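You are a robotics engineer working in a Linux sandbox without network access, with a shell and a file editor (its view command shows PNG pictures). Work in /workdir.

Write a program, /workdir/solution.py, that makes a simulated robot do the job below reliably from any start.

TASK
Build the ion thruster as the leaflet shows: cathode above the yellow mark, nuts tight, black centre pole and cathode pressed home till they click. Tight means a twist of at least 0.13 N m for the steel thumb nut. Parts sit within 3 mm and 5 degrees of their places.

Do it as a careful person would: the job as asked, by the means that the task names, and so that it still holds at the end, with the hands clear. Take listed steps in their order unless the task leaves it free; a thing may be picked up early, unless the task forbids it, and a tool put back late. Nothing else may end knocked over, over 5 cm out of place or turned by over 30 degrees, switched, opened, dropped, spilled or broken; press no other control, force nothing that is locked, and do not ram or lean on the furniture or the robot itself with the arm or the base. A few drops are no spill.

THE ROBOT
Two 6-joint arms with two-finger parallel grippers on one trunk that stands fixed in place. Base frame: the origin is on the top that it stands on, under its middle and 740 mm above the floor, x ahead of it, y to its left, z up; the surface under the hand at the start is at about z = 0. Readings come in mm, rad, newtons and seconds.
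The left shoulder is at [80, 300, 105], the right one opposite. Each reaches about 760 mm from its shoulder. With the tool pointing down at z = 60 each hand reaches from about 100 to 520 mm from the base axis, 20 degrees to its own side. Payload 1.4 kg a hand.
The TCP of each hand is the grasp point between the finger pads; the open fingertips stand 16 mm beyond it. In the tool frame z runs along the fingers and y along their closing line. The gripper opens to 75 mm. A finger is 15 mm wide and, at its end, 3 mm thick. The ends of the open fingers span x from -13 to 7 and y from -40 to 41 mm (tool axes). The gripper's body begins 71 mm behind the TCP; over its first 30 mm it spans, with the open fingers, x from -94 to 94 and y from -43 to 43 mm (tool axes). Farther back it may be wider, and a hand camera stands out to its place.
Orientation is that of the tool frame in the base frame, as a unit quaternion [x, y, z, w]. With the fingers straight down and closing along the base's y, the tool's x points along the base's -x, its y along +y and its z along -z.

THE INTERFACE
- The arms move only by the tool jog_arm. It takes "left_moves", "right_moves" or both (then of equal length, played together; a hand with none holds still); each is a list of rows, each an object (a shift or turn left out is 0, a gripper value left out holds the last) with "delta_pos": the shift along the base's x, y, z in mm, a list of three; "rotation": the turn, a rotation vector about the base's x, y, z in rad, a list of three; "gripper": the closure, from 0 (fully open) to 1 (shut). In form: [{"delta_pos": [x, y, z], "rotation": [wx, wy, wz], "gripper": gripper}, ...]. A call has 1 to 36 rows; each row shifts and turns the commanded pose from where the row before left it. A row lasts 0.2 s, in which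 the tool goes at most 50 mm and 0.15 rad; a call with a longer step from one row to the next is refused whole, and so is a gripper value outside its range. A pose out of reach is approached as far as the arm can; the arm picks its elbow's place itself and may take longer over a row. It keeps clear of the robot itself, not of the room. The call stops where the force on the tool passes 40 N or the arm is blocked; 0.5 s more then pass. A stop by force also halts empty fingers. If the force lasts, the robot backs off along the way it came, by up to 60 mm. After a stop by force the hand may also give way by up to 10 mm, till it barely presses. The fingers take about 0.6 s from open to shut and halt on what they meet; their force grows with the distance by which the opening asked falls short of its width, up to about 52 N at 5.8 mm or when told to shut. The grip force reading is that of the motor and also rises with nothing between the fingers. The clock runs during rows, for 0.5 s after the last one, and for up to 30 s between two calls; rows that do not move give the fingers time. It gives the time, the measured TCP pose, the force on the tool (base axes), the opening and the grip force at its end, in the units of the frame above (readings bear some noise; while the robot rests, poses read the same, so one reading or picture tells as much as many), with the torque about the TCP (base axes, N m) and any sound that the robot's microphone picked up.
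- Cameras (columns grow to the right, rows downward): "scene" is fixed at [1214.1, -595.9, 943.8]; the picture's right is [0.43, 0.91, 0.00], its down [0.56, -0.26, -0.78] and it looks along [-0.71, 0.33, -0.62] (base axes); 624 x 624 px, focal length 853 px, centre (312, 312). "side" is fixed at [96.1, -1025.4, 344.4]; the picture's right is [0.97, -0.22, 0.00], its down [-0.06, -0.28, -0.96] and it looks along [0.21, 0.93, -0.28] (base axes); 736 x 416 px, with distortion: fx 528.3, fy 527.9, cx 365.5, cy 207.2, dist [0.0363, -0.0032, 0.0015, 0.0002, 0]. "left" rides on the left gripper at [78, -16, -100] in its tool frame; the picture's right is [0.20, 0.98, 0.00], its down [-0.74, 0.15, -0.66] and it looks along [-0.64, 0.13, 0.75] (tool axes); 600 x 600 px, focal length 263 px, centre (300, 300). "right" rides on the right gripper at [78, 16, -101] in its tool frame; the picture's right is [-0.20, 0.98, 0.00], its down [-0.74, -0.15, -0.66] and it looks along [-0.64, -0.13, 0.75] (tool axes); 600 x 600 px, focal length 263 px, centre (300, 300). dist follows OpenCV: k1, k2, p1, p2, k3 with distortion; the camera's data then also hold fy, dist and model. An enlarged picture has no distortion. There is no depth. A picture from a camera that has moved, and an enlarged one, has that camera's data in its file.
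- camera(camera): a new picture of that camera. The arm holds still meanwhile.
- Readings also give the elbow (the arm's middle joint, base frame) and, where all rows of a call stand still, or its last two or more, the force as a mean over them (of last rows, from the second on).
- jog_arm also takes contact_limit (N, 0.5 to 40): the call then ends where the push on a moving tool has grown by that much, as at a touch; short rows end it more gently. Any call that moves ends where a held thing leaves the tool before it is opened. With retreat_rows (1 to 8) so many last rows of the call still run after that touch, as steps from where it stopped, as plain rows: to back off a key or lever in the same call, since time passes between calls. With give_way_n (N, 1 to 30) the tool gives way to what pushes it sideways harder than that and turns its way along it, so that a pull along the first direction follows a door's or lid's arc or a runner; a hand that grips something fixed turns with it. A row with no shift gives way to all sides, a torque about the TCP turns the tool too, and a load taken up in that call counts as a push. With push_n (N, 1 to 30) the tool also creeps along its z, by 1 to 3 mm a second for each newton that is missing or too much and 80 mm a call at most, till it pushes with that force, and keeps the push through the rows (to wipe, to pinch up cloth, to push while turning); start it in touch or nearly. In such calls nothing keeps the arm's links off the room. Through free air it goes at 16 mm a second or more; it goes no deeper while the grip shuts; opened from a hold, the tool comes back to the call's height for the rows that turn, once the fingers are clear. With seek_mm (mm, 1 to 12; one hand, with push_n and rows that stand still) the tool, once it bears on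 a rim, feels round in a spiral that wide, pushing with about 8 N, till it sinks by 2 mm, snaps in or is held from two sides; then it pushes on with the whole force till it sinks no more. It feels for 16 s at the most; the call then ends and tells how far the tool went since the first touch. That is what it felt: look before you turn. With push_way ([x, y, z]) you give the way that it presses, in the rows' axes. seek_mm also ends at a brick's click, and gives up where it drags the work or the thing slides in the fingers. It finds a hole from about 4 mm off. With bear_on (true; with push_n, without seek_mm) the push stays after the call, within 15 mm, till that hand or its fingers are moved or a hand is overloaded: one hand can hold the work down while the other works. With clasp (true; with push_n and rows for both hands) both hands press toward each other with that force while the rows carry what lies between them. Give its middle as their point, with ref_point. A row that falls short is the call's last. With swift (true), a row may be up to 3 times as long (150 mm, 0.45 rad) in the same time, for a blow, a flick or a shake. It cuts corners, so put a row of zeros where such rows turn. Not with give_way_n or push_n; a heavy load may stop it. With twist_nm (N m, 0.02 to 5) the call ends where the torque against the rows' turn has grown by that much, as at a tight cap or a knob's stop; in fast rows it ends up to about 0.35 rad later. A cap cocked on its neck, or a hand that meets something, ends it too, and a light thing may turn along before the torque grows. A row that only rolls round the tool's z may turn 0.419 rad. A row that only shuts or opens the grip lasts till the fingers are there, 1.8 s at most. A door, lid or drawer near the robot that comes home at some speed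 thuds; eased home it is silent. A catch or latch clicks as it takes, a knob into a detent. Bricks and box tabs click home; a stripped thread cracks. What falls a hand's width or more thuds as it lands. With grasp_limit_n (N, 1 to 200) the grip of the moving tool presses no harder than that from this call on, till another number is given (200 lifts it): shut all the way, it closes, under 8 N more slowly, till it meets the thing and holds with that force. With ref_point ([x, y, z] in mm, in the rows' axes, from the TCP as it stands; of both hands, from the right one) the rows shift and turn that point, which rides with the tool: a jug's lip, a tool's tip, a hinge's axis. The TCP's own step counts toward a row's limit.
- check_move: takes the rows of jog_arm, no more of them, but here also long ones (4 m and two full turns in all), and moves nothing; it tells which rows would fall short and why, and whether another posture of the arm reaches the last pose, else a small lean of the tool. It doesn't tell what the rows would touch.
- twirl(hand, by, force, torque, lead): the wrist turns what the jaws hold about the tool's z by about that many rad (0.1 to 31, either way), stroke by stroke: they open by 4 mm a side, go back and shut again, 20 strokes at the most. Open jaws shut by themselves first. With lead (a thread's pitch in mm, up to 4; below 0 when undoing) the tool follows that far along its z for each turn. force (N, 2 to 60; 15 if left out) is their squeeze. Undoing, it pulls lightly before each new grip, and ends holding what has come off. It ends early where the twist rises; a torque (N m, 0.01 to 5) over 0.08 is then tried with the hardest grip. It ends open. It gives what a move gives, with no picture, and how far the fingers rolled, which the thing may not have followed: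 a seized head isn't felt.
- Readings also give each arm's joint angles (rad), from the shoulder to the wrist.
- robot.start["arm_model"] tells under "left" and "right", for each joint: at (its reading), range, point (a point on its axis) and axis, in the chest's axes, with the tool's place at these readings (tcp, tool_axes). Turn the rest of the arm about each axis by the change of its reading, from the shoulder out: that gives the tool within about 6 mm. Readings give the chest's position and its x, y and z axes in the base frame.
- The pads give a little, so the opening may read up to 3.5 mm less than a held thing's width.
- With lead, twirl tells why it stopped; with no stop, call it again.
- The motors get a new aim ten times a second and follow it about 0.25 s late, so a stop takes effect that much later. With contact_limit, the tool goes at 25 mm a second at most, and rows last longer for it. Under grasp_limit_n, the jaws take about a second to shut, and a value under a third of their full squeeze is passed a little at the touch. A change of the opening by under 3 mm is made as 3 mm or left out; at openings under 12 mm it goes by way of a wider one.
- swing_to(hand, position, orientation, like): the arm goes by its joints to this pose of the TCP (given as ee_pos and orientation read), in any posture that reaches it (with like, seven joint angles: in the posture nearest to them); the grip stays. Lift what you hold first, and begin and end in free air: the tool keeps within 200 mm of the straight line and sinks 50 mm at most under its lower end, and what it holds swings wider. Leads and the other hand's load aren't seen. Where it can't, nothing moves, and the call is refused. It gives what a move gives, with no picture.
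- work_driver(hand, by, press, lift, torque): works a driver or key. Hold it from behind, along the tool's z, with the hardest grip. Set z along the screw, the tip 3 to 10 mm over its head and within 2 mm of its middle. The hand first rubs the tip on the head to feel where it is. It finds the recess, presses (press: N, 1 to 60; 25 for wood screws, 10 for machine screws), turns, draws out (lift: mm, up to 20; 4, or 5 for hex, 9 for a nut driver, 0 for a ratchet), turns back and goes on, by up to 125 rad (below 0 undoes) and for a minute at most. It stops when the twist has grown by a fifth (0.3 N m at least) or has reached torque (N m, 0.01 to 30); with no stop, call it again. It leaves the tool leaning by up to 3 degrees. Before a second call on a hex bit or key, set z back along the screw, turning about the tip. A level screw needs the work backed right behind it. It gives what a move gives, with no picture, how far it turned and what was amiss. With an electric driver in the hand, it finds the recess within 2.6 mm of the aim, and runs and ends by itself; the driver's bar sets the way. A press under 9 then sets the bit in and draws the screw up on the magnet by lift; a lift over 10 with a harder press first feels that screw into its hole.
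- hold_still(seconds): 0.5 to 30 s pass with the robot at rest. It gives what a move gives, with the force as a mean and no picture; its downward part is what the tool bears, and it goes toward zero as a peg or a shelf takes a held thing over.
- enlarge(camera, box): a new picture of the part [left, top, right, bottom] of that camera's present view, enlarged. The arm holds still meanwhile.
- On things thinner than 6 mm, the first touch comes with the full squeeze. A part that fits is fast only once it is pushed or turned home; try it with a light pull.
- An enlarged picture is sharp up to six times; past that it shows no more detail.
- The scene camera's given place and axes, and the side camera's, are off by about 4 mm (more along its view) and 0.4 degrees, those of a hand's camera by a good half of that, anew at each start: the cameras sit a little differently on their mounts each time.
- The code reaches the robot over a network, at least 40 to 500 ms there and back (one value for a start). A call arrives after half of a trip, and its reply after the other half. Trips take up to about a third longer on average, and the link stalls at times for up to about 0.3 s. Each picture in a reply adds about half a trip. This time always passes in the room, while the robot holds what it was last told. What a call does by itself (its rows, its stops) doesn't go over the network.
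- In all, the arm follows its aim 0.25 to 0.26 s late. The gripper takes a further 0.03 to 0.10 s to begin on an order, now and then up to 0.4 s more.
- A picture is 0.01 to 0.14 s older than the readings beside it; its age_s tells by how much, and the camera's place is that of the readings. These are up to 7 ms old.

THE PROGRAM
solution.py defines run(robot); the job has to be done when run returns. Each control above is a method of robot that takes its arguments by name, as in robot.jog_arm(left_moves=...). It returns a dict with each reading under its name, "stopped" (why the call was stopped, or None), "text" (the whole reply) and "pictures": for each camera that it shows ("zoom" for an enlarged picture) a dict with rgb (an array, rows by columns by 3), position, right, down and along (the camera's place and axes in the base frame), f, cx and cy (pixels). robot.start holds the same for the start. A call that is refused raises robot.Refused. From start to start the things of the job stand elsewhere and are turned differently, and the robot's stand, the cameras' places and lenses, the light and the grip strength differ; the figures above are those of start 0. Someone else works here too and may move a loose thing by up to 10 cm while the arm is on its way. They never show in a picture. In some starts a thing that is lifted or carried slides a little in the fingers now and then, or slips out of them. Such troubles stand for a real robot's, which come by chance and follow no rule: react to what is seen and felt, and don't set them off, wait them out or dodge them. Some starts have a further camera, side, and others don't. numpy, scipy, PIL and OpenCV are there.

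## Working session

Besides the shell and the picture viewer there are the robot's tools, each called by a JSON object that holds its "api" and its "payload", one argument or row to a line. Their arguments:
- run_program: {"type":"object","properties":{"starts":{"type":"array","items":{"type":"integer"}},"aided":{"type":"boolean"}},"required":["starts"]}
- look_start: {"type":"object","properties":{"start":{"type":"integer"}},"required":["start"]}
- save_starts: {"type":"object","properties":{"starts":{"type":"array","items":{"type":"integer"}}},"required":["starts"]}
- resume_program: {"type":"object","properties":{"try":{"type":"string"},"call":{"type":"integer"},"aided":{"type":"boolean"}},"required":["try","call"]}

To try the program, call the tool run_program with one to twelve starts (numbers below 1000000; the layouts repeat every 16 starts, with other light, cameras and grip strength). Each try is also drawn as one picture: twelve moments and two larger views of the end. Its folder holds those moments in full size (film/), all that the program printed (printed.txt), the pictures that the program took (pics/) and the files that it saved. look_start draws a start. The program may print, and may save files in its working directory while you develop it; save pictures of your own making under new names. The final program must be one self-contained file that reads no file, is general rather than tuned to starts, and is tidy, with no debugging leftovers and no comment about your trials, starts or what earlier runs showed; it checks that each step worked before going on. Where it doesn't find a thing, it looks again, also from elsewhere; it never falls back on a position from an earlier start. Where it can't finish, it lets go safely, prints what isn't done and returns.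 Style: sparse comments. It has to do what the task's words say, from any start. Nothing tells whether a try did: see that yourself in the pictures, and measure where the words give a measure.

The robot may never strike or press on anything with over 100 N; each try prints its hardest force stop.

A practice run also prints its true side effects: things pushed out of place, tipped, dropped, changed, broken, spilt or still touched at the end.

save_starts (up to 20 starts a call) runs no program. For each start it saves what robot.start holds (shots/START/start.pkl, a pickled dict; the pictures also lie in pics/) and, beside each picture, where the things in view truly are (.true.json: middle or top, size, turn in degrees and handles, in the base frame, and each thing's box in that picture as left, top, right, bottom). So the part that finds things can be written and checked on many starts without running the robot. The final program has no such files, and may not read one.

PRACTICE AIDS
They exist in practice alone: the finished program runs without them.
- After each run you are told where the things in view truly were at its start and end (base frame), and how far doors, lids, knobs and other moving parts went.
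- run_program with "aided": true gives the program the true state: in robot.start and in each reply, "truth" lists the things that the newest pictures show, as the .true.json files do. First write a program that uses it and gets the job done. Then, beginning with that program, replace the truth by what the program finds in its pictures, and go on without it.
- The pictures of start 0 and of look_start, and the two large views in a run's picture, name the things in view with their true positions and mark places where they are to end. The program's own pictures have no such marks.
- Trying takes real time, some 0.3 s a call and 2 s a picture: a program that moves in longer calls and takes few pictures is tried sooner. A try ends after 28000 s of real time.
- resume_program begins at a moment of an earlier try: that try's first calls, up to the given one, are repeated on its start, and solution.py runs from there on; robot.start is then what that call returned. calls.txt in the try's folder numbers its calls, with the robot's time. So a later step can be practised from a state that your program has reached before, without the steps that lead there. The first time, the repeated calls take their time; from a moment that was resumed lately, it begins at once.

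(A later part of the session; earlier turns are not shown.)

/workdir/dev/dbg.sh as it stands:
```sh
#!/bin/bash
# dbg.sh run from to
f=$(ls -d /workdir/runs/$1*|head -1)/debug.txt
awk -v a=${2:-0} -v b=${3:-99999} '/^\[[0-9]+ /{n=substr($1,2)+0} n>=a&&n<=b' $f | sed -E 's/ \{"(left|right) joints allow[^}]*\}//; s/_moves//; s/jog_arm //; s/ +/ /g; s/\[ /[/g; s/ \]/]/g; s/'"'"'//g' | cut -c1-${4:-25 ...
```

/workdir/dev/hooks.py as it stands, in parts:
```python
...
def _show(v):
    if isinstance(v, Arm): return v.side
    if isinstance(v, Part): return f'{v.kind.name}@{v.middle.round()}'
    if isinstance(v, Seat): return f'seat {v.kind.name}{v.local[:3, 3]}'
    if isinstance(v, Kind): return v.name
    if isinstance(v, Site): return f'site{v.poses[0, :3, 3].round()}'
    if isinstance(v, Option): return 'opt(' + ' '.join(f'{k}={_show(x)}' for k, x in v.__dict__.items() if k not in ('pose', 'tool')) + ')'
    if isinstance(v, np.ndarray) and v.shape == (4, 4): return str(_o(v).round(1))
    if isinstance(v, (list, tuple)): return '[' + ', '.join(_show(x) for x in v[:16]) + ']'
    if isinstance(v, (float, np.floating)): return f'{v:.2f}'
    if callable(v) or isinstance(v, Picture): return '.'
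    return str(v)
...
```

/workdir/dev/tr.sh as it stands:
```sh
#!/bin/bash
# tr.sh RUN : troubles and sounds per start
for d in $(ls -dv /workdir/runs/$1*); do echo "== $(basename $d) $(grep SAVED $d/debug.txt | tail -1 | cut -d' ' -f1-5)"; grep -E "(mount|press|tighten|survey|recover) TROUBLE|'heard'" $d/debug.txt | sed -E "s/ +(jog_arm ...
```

```bash
cd /workdir && dev/tr.sh 023 70; grep -n "stopped\|SAVED" runs/023_start0/debug.txt | tail -22 | head -6 | cut -c1-100; dev/dbg.sh 023_start0 250 268 230
```

```text
== 023_start0 [222 440s] SAVED 222 s6
[197] heard snap;[255] mount the large coil is not in its place;[273] mount the large coil slipped out of the fingers;[275] mount the arm was stopped on its way;[277] mount the arm was stopped on its way;[279] mount the arm was stopped on its way;[281] mount the arm was stopped on its way;
== 023_start1 [714 1363s] SAVED 714 s18
[193] heard snap;[299] mount the pole plate was not gripped;[303] heard thud;[719] mount the cathode can't be reached;[719] mount the cathode can't be reached;[719] mount the cathode can't be reached;[719] mount the cathode can't be reached;[719] mount the cathode can't be reached;[719] mount the cathode can't be reached;
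== 023_start2 [749 1477s] SAVED 749 s20
[198] heard snap;[431] tighten a nut is not tight;[747] heard snap;
== 023_start4 [733 1415s] SAVED 733 s20
[192] heard snap;[230] mount the large coil slipped out of the fingers;[731] heard snap;
== 023_start6 [713 1532s] SAVED 713 s18
[235] heard snap;[735] mount the cathode is not where it was;[754] mount the cathode is not where it was;[773] mount the cathode is not where it was;[792] mount the cathode is not where it was;[811] mount the cathode is not where it was;[830] mount the cathode is not where it was;
== 023_start9 [728 1412s] SAVED 728 s20
[222] heard snap;[726] heard snap;
== 023_start11 [714 1536s] SAVED 714 s20
[165] mount the centre pole slipped out of the fingers;[202] heard snap;[416] tighten a nut is not tight;[712] heard snap;
== 023_start12 [152 317s] SAVED 152 s3
[164] mount the centre pole slipped out of the fingers;[164] mount the centre pole can't be reached;[164] mount the centre pole can't be reached;[164] mount the centre pole can't be reached;[164] mount the centre pole can't be reached;[164] mount the centre pole can't be reached;
1872:[222 440s] SAVED 222 s6
2554:[273 543s]     jog_arm {'right_moves': 3} [380.7 -60.5 114.2] F [-0.3  0.  -0.9] M [-0.1  -0.04
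2559:[274 544s]     jog_arm {'right_moves': 5} [381.7 -60.4 114.6] F [ 2.7  2.5 -2.2] M [-0.05 -0.06
2564:[275 546s]     jog_arm {'right_moves': 5} [381.5 -60.  114.9] F [ 1.4  1.3 -4.1] M [ 0.09 -0.02
2565:[275 546s] search TROUBLE the arm was stopped on its way
2566:[275 546s] locate TROUBLE the arm was stopped on its way
[250 497s] fit sight_thruster measure thruster 0.83/353 [0.04 0.52 0.12 0.2 -0.07 -0.07] at [347.4 -105. 0.1] f=940
[250 497s] fit look check_hold large coil 0.89/168 [0. -0.01 -0.02 -0.01 0.01 0.] at [384.1 -67. 83.1] f=940
[250 497s] MISS True [-0.49 -0.18 45.25 -0.07 0.05 -0.11]
[251 500s] {left: 4, contact_limit: 8} [387.4 -61.1 121.6] F [1.6 -1. -0.4] M [0.05 0. 0.01] gap 27.3 52.5 
[252 503s] {left: 8, contact_limit: 8} [386.8 -62. 85.4] F [-0.1 -1.4 -1.6] M [-0.05 0.04 -0.06] gap 27.3 51.7 
[253 504s] {left: 1} [386.7 -62.6 86.7] F [0. 0.5 -0.3] M [0.01 -0.01 0.02] gap 36.2 0.1 
[254 505s] {left: 3} [387.2 -63. 115.1] F [-0.8 0.3 -1.7] M [0.02 0. 0.01] gap 36.2 0.0 
[254 505s] examine left seat large coil[-38. 38. 38.]
[255 506s] fit sight_thruster measure thruster 0.69/556 [0.39 -0.98 -1.08 0.02 0.17 -0.41] at [345.9 -105.4 -1.1] f=1039
[255 506s] fit g examine large coil 0.94/204 [0.46 -0.45 2.78 -0.8 0.35 -0.] at [384. -67. 40.8] f=1039
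[255 506s] examine -> 2.78
[255 506s] mount TROUBLE the large coil is not in its place
[255 506s] recover
[256 508s] {left: 4} [387.3 -63. 136.6] F [-2.6 1.6 -0.1] M [-0.01 -0.02 0.03] gap 36.2 0.0 
[256 508s] mount seat large coil[-38. 38. 38.]
[256 508s] fetch seat large coil[-38. 38. 38.]
[256 508s] locate large coil
[256 508s] search large coil 4
[257 514s] {left: 25} [187.5 478.9 163.8] F [0. 1.8 0.9] M [-0.07 -0.01 0.04] gap 36.2 0.0 
[258 517s] {right: 23} [358.1 -40.7 167.5] F [1.1 -0.2 0.2] M [0.05 0.02 -0.01] gap 36.0 0.1 
[259 518s] {right: 1} [357.7 -40.5 167.] F [0.3 0.2 -0.7] M [0.02 -0.02 -0.01] gap 75.1 0.0 
[260 519s] fit sight_thruster measure thruster 0.75/1268 [-1.44 0.5 0.01 -0.03 0.14 0.05] at [347.4 -103.6 0.] f=519
[261 524s] scan 1.4s + [] - []
[263 529s] fit inspect match large coil 0.87/190 [-0.44 -0.13 -0.5 -0.15 0.83 0.] at [384.9 -66.5 38.] f=1548
[263 529s] tile 262 large coil [large coil@[385. -67. 60.] 0.87 tilt 1]
[263 529s] locate -> [large coil@[385. -67. 60.], large coil@[303. 234. 29.], large coil@[388. 240. 28.]]
[263 529s] plan large coil@[385. -67. 60.] site[384. -67. 38.]
[263 529s] plan -> opt(cost=0.26 arm=right above=[0.63 0.45 1.13 1.3 -0.01 0.03] part=large coil@[385. -67. 60.] goal=site[384. -67. 38.] grips=[[[0.99 0. -0.1 1.25]
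 [0. 1. 0. 0.]
 [0.1 0. 0.99 19.07]
 [0. 0. 0. 1.]]

 [[0.98 0. -0.21 2.49]
 [0. 1. 0. 0.]
 [0.21 0. 0.98 19.26]
 [0. 0. 0. 1.]]

 [[0.95 0. -0.31 3.71]
 [0. 1. 0. 0.]
 [0.31 0. 0.95 19.59]
 [0. 0. 0. 1.]]

 [[0.91 0. -0.41 4.88]
 [0. 1. 0. 0.]
 [0.41 0. 0.91 20.04]
 [0. 0. 0. 1.]]

 [[0.87 0. -0.5 6.]
 [0. 1. 0. 0.]
 [0.5 0. 0.87 20.61]
 [0. 0. 0. 1.]]

 [[0.81 0. -0.59 7.05]
 [0. 1. 0. 0.]
 [0.59 0. 0.81 21.29]
 [0. 0. 0. 1.]]

 [[0.74 0. -0.67 8.03]
 [0. 1. 0. 0.]
 [0.67 0. 0.74 22.08]
 [0. 0. 0. 1.]]

 [[0.67 0. -0.74 8.92]
 [0. 1. 0. 0.]
 [0.74 0. 0.67 22.97]
 [0. 0. 0. 1.]]

 [[0.59 0. -0.81 9.71]
 [0. 1. 0. 0.]
 [0.81 0. 0.59 23.95]
 [0. 0. 0. 1.]]

 [[0.5 0. -0.87 10.39]
 [0. 1. 0. 0.]
 [0.87 0. 0.5 25.]
 [0. 0. 0. 1.]]

 [[0.41 0. -0.91 10.96]
 [0. 1. 0. 0.]
 [0.91 0. 0.41 26.12]
 [0. 0. 0. 1.]]

 [[0.31 0. -0.95 11.41]
 [0. 1. 0. 0.]
 [0.95 0. 0.31 27.29]
 [0. 0. 0. 1.]]

 [[0.21 0. -0.98 11.74]
 [0. 1. 0. 0.]
 [0.98 0. 0.21 28.51]
 [0. 0. 0. 1.]]

 [[0.1 0. -0.99 11.93]
 [0. 1. 0. 0.]
 [0.99 0. 0.1 29.75]
 [0. 0. 0. 1.]]

 [[-0. 0. -1. 12.]
 [0. 1. 0. 0.]
 [1. 0. -0. 31.]
 [0. 0. 0. 1.]]

 [[-0.1 0. -0.99 11.93]
 [0. 1. 0. 0.]
 [0.99 0. -0.1 32.25]
 [0. 0. 0. 1.]]

 [[-0.21 0. -0.98 11.74]
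 [0. 1. 0. 0.]
 [0.98 0. -0.21 33.49]
 [0. 0. 0. 1.]]

 [[-0.31 0. -0.95 11.41]
 [0. 1. 0. 0.]
 [0.95 0. -0.31 34.71]
 [0. 0. 0. 1.]]

 [[-0.41 0. -0.91 10.96]
 [0. 1. 0. 0.]
 [0.91 0. -0.41 35.88]
 [0. 0. 0. 1.]]

 [[-0.5 0. -0.87 10.39]
 [0. 1. 0. 0.]
 [0.87 0. -0.5 37.]
 [0. 0. 0. 1.]]

 [[-0.59 0. -0.81 9.71]
 [0. 1. 0. 0.]
 [0.81 0. -0.59 38.05]
 [0. 0. 0. 1.]]

 [[-0.67 0. -0.74 8.92]
 [0. 1. 0. 0.]
 [0.74 0. -0.67 39.03]
 [0. 0. 0. 1.]]

 [[-0.74 0. -0.67 8.03]
 [0. 1. 0. 0.]
 [0.67 0. -0.74 39.92]
 [0. 0. 0. 1.]]

 [[-0.81 0. -0.59 7.05]
 [0. 1. 0. 0.]
 [0.59 0. -0.81 40.71]
 [0. 0. 0. 1.]]

 [[-0.87 0. -0.5 6.]
 [0. 1. 0. 0.]
 [0.5 0. -0.87 41.39]
 [0. 0. 0. 1.]]

 [[-0.91 0. -0.41 4.88]
 [0. 1. 0. 0.]
 [0.41 0. -0.91 41.96]
 [0. 0. 0. 1.]]

 [[-0.95 0. -0.31 3.71]
 [0. 1. 0. 0.]
 [0.31 0. -0.95 42.41]
 [0. 0. 0. 1.]]

 [[-0.98 0. -0.21 2.49]
 [0. 1. 0. 0.]
 [0.21 0. -0.98 42.74]
 [0. 0. 0. 1.]]

 [[-0.99 0. -0.1 1.25]
 [0. 1. 0. 0.]
 [0.1 0. -0.99 42.93]
 [0. 0. 0. 1.]]

 [[-1. 0. 0. 0.]
 [0. 1. 0. 0.]
 [0. 0. -1. 43.]
 [0. 0. 0. 1.]]

 [[-0.99 0. 0.1 -1.25]
 [0. 1. 0. 0.]
 [-0.1 0. -0.99 42.93]
 [0. 0. 0. 1.]]

 [[-0.98 0. 0.21 -2.49]
 [0. 1. 0. 0.]
 [-0.21 0. -0.98 42.74]
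 [0. 0. 0. 1.]]

 [[-0.95 0. 0.31 -3.71]
 [0. 1. 0. 0.]
 [-0.31 0. -0.95 42.41]
 [0. 0. 0. 1.]]

 [[-0.91 0. 0.41 -4.88]
 [0. 1. 0. 0.]
 [-0.41 0. -0.91 41.96]
 [0. 0. 0. 1.]]

 [[-0.87 0. 0.5 -6.]
 [0. 1. 0. 0.]
 [-0.5 0. -0.87 41.39]
 [0. 0. 0. 1.]]

 [[-0.81 0. 0.59 -7.05]
 [0. 1. 0. 0.]
 [-0.59 0. -0.81 40.71]
 [0. 0. 0. 1.]]

 [[-0.74 0. 0.67 -8.03]
 [0. 1. 0. 0.]
 [-0.67 0. -0.74 39.92]
 [0. 0. 0. 1.]]

 [[-0.67 0. 0.74 -8.92]
 [0. 1. 0. 0.]
 [-0.74 0. -0.67 39.03]
 [0. 0. 0. 1.]]

 [[-0.59 0. 0.81 -9.71]
 [0. 1. 0. 0.]
 [-0.81 0. -0.59 38.05]
 [0. 0. 0. 1.]]

 [[-0.5 0. 0.87 -10.39]
 [0. 1. 0. 0.]
 [-0.87 0. -0.5 37.]
 [0. 0. 0. 1.]]

 [[-0.41 0. 0.91 -10.96]
 [0. 1. 0. 0.]
 [-0.91 0. -0.41 35.88]
 [0. 0. 0. 1.]]

 [[-0.31 0. 0.95 -11.41]
 [0. 1. 0. 0.]
 [-0.95 0. -0.31 34.71]
 [0. 0. 0. 1.]]

 [[-0.21 0. 0.98 -11.74]
 [0. 1. 0. 0.]
 [-0.98 0. -0.21 33.49]
 [0. 0. 0. 1.]]

 [[-0.1 0. 0.99 -11.93]
 [0. 1. 0. 0.]
 [-0.99 0. -0.1 32.25]
 [0. 0. 0. 1.]]

 [[-0. 0. 1. -12.]
 [0. 1. 0. 0.]
 [-1. 0. -0. 31.]
 [0. 0. 0. 1.]]

 [[0.1 0. 0.99 -11.93]
 [0. 1. 0. 0.]
 [-0.99 0. 0.1 29.75]
 [0. 0. 0. 1.]]

 [[0.21 0. 0.98 -11.74]
 [0. 1. 0. 0.]
 [-0.98 0. 0.21 28.51]
 [0. 0. 0. 1.]]

 [[0.31 0. 0.95 -11.41]
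 [0. 1. 0. 0.]
 [-0.95 0. 0.31 27.29]
 [0. 0. 0. 1.]]

 [[0.41 0. 0.91 -10.96]
 [0. 1. 0. 0.]
 [-0.91 0. 0.41 26.12]
 [0. 0. 0. 1.]]

 [[0.5 0. 0.87 -10.39]
 [0. 1. 0. 0.]
 [-0.87 0. 0.5 25.]
 [0. 0. 0. 1.]]

 [[0.59 0. 0.81 -9.71]
 [0. 1. 0. 0.]
 [-0.81 0. 0.59 23.95]
 [0. 0. 0. 1.]]

 [[0.67 0. 0.74 -8.92]
 [0. 1. 0. 0.]
 [-0.74 0. 0.67 22.97]
 [0. 0. 0. 1.]]

 [[0.74 0. 0.67 -8.03]
 [0. 1. 0. 0.]
 [-0.67 0. 0.74 22.08]
 [0. 0. 0. 1.]]

 [[0.81 0. 0.59 -7.05]
 [0. 1. 0. 0.]
 [-0.59 0. 0.81 21.29]
 [0. 0. 0. 1.]]

 [[0.87 0. 0.5 -6.]
 [0. 1. 0. 0.]
 [-0.5 0. 0.87 20.61]
 [0. 0. 0. 1.]]

 [[0.91 0. 0.41 -4.88]
 [0. 1. 0. 0.]
 [-0.41 0. 0.91 20.04]
 [0. 0. 0. 1.]]

 [[0.95 0. 0.31 -3.71]
 [0. 1. 0. 0.]
 [-0.31 0. 0.95 19.59]
 [0. 0. 0. 1.]]

 [[0.98 0. 0.21 -2.49]
 [0. 1. 0. 0.]
 [-0.21 0. 0.98 19.26]
 [0. 0. 0. 1.]]

 [[0.99 0. 0.1 -1.25]
 [0. 1. 0. 0.]
 [-0.1 0. 0.99 19.07]
 [0. 0. 0. 1.]]

 [[1. 0. 0. -0.]
 [0. 1. 0. 0.]
 [-0. 0. 1. 19.]
 [0. 0. 0. 1.]]])
[264 530s] {right: 3} [381.2 -62. 157.4] F [2.2 1.5 1.2] M [-0.01 0.05 -0.03] gap 75.1 0.0 
[265 532s] scan 0.7s + [] - []
[265 532s] grasp right large coil@[385. -67. 60.] [-2.5 0. 42.7 0. 168. 0.] opt(cost=0.03 above=[0.63 0.45 1.13 1.3 -0.01 0.03] gap=42.00)
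[266 533s] {right: 1} [381.7 -62.1 157.5] F [-0.1 -0.3 -0.1] M [0. -0.02 -0.01] gap 42.0 0.1 
[267 534s] {right: 1} [382.2 -60.5 157.2] F [0. -0.5 0.7] M [-0.01 0.02 0.02] gap 42.0 0.1 
[268 534s] fit inspect match large coil 0.00/0 [0. 0. 0. 0. 0. -0.] at [384.9 -66.5 38.] f=1518
[268 534s] fit inspect match large coil 0.86/184 [0.05 0.4 -0.09 0. -0.37 0.01] at [384.7 -66.2 37.9] f=1518
```

View /workdir/runs/023_start0/film.png

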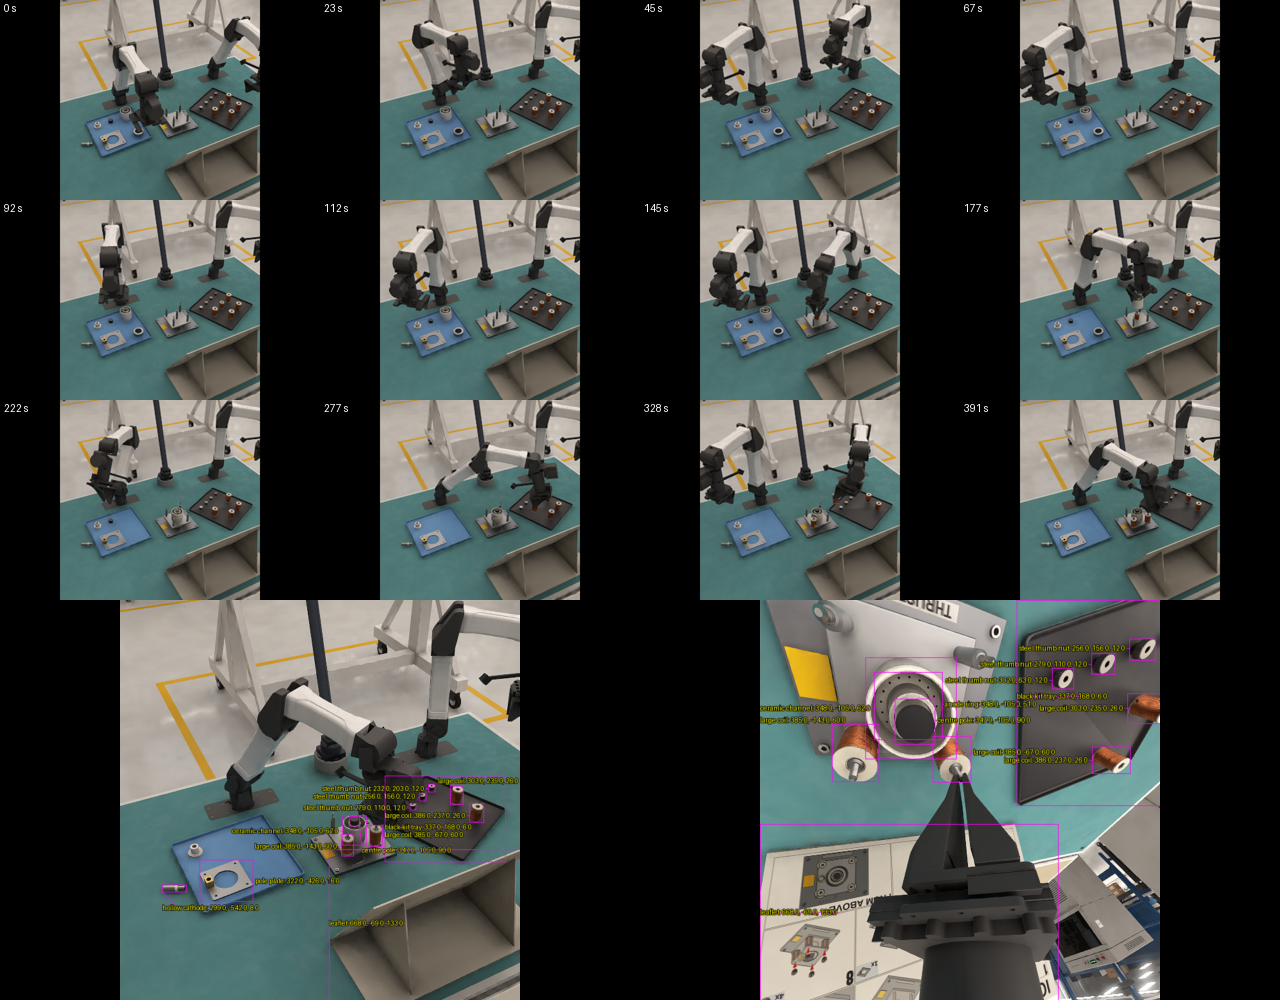

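```bash
cd /workdir && sed -i "s/if k not in ('pose', 'tool'))/if k not in ('pose', 'tool', 'grips'))/" dev/hooks.py && sed -i 's|n>=a&&n<=b|n>=a\&\&n<=b\&\&/^\\[[0-9]+ /|' dev/dbg.sh && dev/dbg.sh 023_start1 291 304 200; echo; dev/dbg.sh 023_start2 423 433 200; grep -h "examine ->" runs/023*/debug.txt | awk '{print $NF}' | sort -n | tr '\n' ' '
```

```text
[291 590s] fit inspect match cathode 0.13/212 [-0.66 10.11 -2.19 0.6 4.19 0.03] at [621.2 -313.8 24.8] f=1579
[291 590s] fit inspect match cathode 0.12/216 [-0.66 10.1 -2.07 0.51 4.73 0.01] at [621.3 -313.7 24.7] f=1579
[291 590s] scan 1.4s + [] - [cathode@[624. -287. 11.]]
[291 590s] grasp right pole plate@[573. -401. 16.] [39.5 -7.1 21.7 -106.7 106.7 34.7] opt(cost=0.23 above=[-0.34 0.88 0.91 0.92 -0.41 -0.52] gap=31.00)
[292 592s] {right: 1} [584.8 -435.4 129.4] F [-0.4 0.3 -1.5] M [-0.01 0.03 0.06] gap 30.9 0.0 
[293 593s] {right: 4} [582.8 -435.7 47.8] F [-0.9 0.2 0.4] M [0.01 0.02 0.02] gap 30.9 0.0 
[294 593s] fit inspect match pole plate 0.00/0 [0. 0. 0. 0. 0. 0.] at [573.3 -401. 4.] f=484
[294 593s] fit inspect match pole plate 0.98/365 [-0.42 -5.46 2.29 0.2 0.19 -0.09] at [568.1 -402.6 6.3] f=484
[295 595s] {right: 3, contact_limit: 12} [576.9 -436.5 26.9] F [1.1 -0.7 0.] M [-0.01 0.02 0.] gap 30.9 0.1 
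[296 595s] fit inspect match pole plate 0.00/0 [0. -0. 0. 0. 0. 0.] at [567.4 -402.7 4.8] f=484
[296 595s] fit inspect match pole plate 0.95/358 [0.96 2.1 -0.03 0.05 -0.18 -0.02] at [569.7 -402.8 4.8] f=484
[297 596s] {right: 1, contact_limit: 12} [580.2 -437.3 16.8] F [3.5 -1.2 0.3] M [0.06 0.02 -0.04] gap 30.9 0.0 
[298 597s] {right: 1, contact_limit: 12} [580.8 -438.1 17.5] F [-0.9 0.8 -0.4] M [-0.02 -0.01 -0.04] gap 30.9 0.1 
[299 598s] {right: 1, grasp_limit_n: 50} [580.8 -437.4 18.7] F [0. -1.4 0.2] M [0.18 0.28 0.01] gap 18.9 54.0 
[299 598s] grasp TROUBLE the pole plate was not gripped
[299 598s] fetch TROUBLE the pole plate was not gripped
[299 598s] mount TROUBLE the pole plate was not gripped
[299 598s] recover
[300 604s] {right: 19} [576.5 -438.1 113.4] F [-2.6 0.8 -2.1] M [-0.03 -0.02 0.02] gap 16.7 53.3 
[300 604s] mount seat pole plate[0. 0. 82.]
[300 604s] fetch seat pole plate[0. 0. 82.]
[300 604s] locate pole plate
[300 604s] locate -> [pole plate@[328. -157. 13.], pole plate@[570. -403. 16.]]
[300 604s] plan pole plate@[328. -157. 13.] site[392. -138. 82.]
[300 604s] plan pole plate@[570. -403. 16.] site[392. -138. 82.]
[300 605s] plan -> opt(cost=1.63 arm=right above=[-0.34 0.86 0.94 0.91 -0.41 -0.52] part=pole plate@[570. -403. 16.] goal=site[268. -516. 0.] grips=[[[0. -1. -0. 39.5]
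[301 610s] {right: 7} [580.2 -438.5 126.8] F [3.9 -2.9 -1.8] M [-0.05 0.03 -0.04] gap 16.7 54.1 
[302 611s] scan 0.5s + [] - []
[302 611s] grasp right pole plate@[570. -403. 16.] [39.5 -7.1 21.7 -106.7 106.7 34.7] opt(cost=0.22 above=[-0.34 0.86 0.94 0.91 -0.41 -0.52] gap=31.00)
[303 613s] {right: 1} [583.3 -440. 130.2] F [3.1 -1.5 -0.2] M [-0.01 0.04 -0.01] gap 30.8 0.0 {heard: thud}
[304 614s] {right: 4} [580.7 -437.1 49.2] F [-4. 1.9 -1.3] M [0.01 -0.03 0.01] gap 30.8 0.1 

[423 805s] {right: 1} [412.4 -319.7 108.9] F [2.3 0.1 0.7] M [-0.01 0.02 -0.04] gap 26.4 0.0 
[423 805s] stroke -> [2.12, True]
[423 805s] stroke 0.80 False
[424 807s] {right: 8, swift: True} [408.6 -326.2 111.1] F [2.1 0.7 0.4] M [-0.01 0. -0.02] gap 26.4 0.1 
[425 809s] {right: 1, grasp_limit_n: 50} [408.6 -326.7 110.8] F [-0.7 0.3 0.7] M [0.05 -0.09 -0.01] gap 16.5 51.5 
[426 811s] {right: 9, twist_nm: 0.2, swift: False} [408.5 -325.8 110.7] F [0.9 0.2 2.] M [0.04 -0.1 -0.06] gap 16.5 51.4 {stopped: row 2 (right hand): the torque grew by the amount asked, stopped in r
[427 812s] {right: 1} [408.4 -325.9 110.4] F [1.3 0. -0.1] M [0.01 0.01 -0.03] gap 26.4 0.0 
[427 812s] stroke -> [0.04, True]
[428 812s] {right: 1} [408.4 -325.9 110.4] F [2.2 0.3 0.3] M [0.03 -0.01 -0.03] gap 26.4 0.1 
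[429 812s] {right: 1, swift: True} [408.1 -324.7 110.8] F [0.2 0.8 0.5] M [-0.06 0.02 0.04] gap 26.4 0.1 
[430 813s] {right: 3} [409.2 -323.6 136.8] F [-1.3 -0.2 -0.9] M [0.03 -0.02 0.01] gap 26.4 0.1 
[430 813s] examine right seat thumb nut[38. 38. 86.]
[431 815s] fit sight_thruster measure thruster 0.71/586 [-1.03 -0.99 -0.42 -0.36 0.07 0.09] at [369.5 -285.3 -0.4] f=1214
[431 815s] fit g examine thumb nut 0.81/193 [1.08 0.25 1.97 0.04 -0.02 0.] at [411.7 -322.2 88.] f=1214
[431 815s] examine -> 1.97
[431 815s] tighten TROUBLE a nut is not tight
[431 815s] recover
[431 815s] tighten seat thumb nut[38. 38. 86.]
[432 816s] {right: 1} [409.3 -323.6 136.5] F [-0.6 -0.2 -0.5] M [0.02 -0.02 -0.04] gap 26.4 0.0 
[433 817s] {right: 1} [408.7 -324.8 135.9] F [1.6 0.4 1.4] M [0.01 0.02 -0.01] gap 26.4 0.2 
-1.00 -0.76 -0.73 -0.72 -0.71 -0.70 -0.69 -0.45 -0.44 -0.38 -0.34 -0.34 -0.31 -0.18 -0.15 -0.15 -0.13 -0.09 -0.09 -0.08 -0.08 -0.06 -0.05 -0.04 -0.04 -0.03 -0.03 -0.02 -0.01 0.00 0.01 0.01 0.03 0.07 0.07 0.08 0.10 0.12 0.13 0.13 0.13 0.15 0.16 0.16 0.17 0.17 0.17 0.20 0.23 0.23 0.24 0.24 0.27 0.27 0.34 0.34 0.35 0.37 0.40 0.44 0.45 0.51 0.52 0.62 0.65 0.67 0.68 0.75 0.77 0.80 0.86 0.89 0.95 0.99 0.99 1.07 1.13 1.15 1.17 1.22 1.31 1.32 1.34 1.37 1.40 1.49 1.49 1.59 1.60 1.80 1.93 1.97 2.78 4.35 4.36 4.49 4.56 4.60 4.63 4.87 4.94 5.01 5.05 5.10 5.18 5.25 5.29 5.32 5.36 5.38 5.51 5.59 5.62 5.75 5.83 5.89 6.29 
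```

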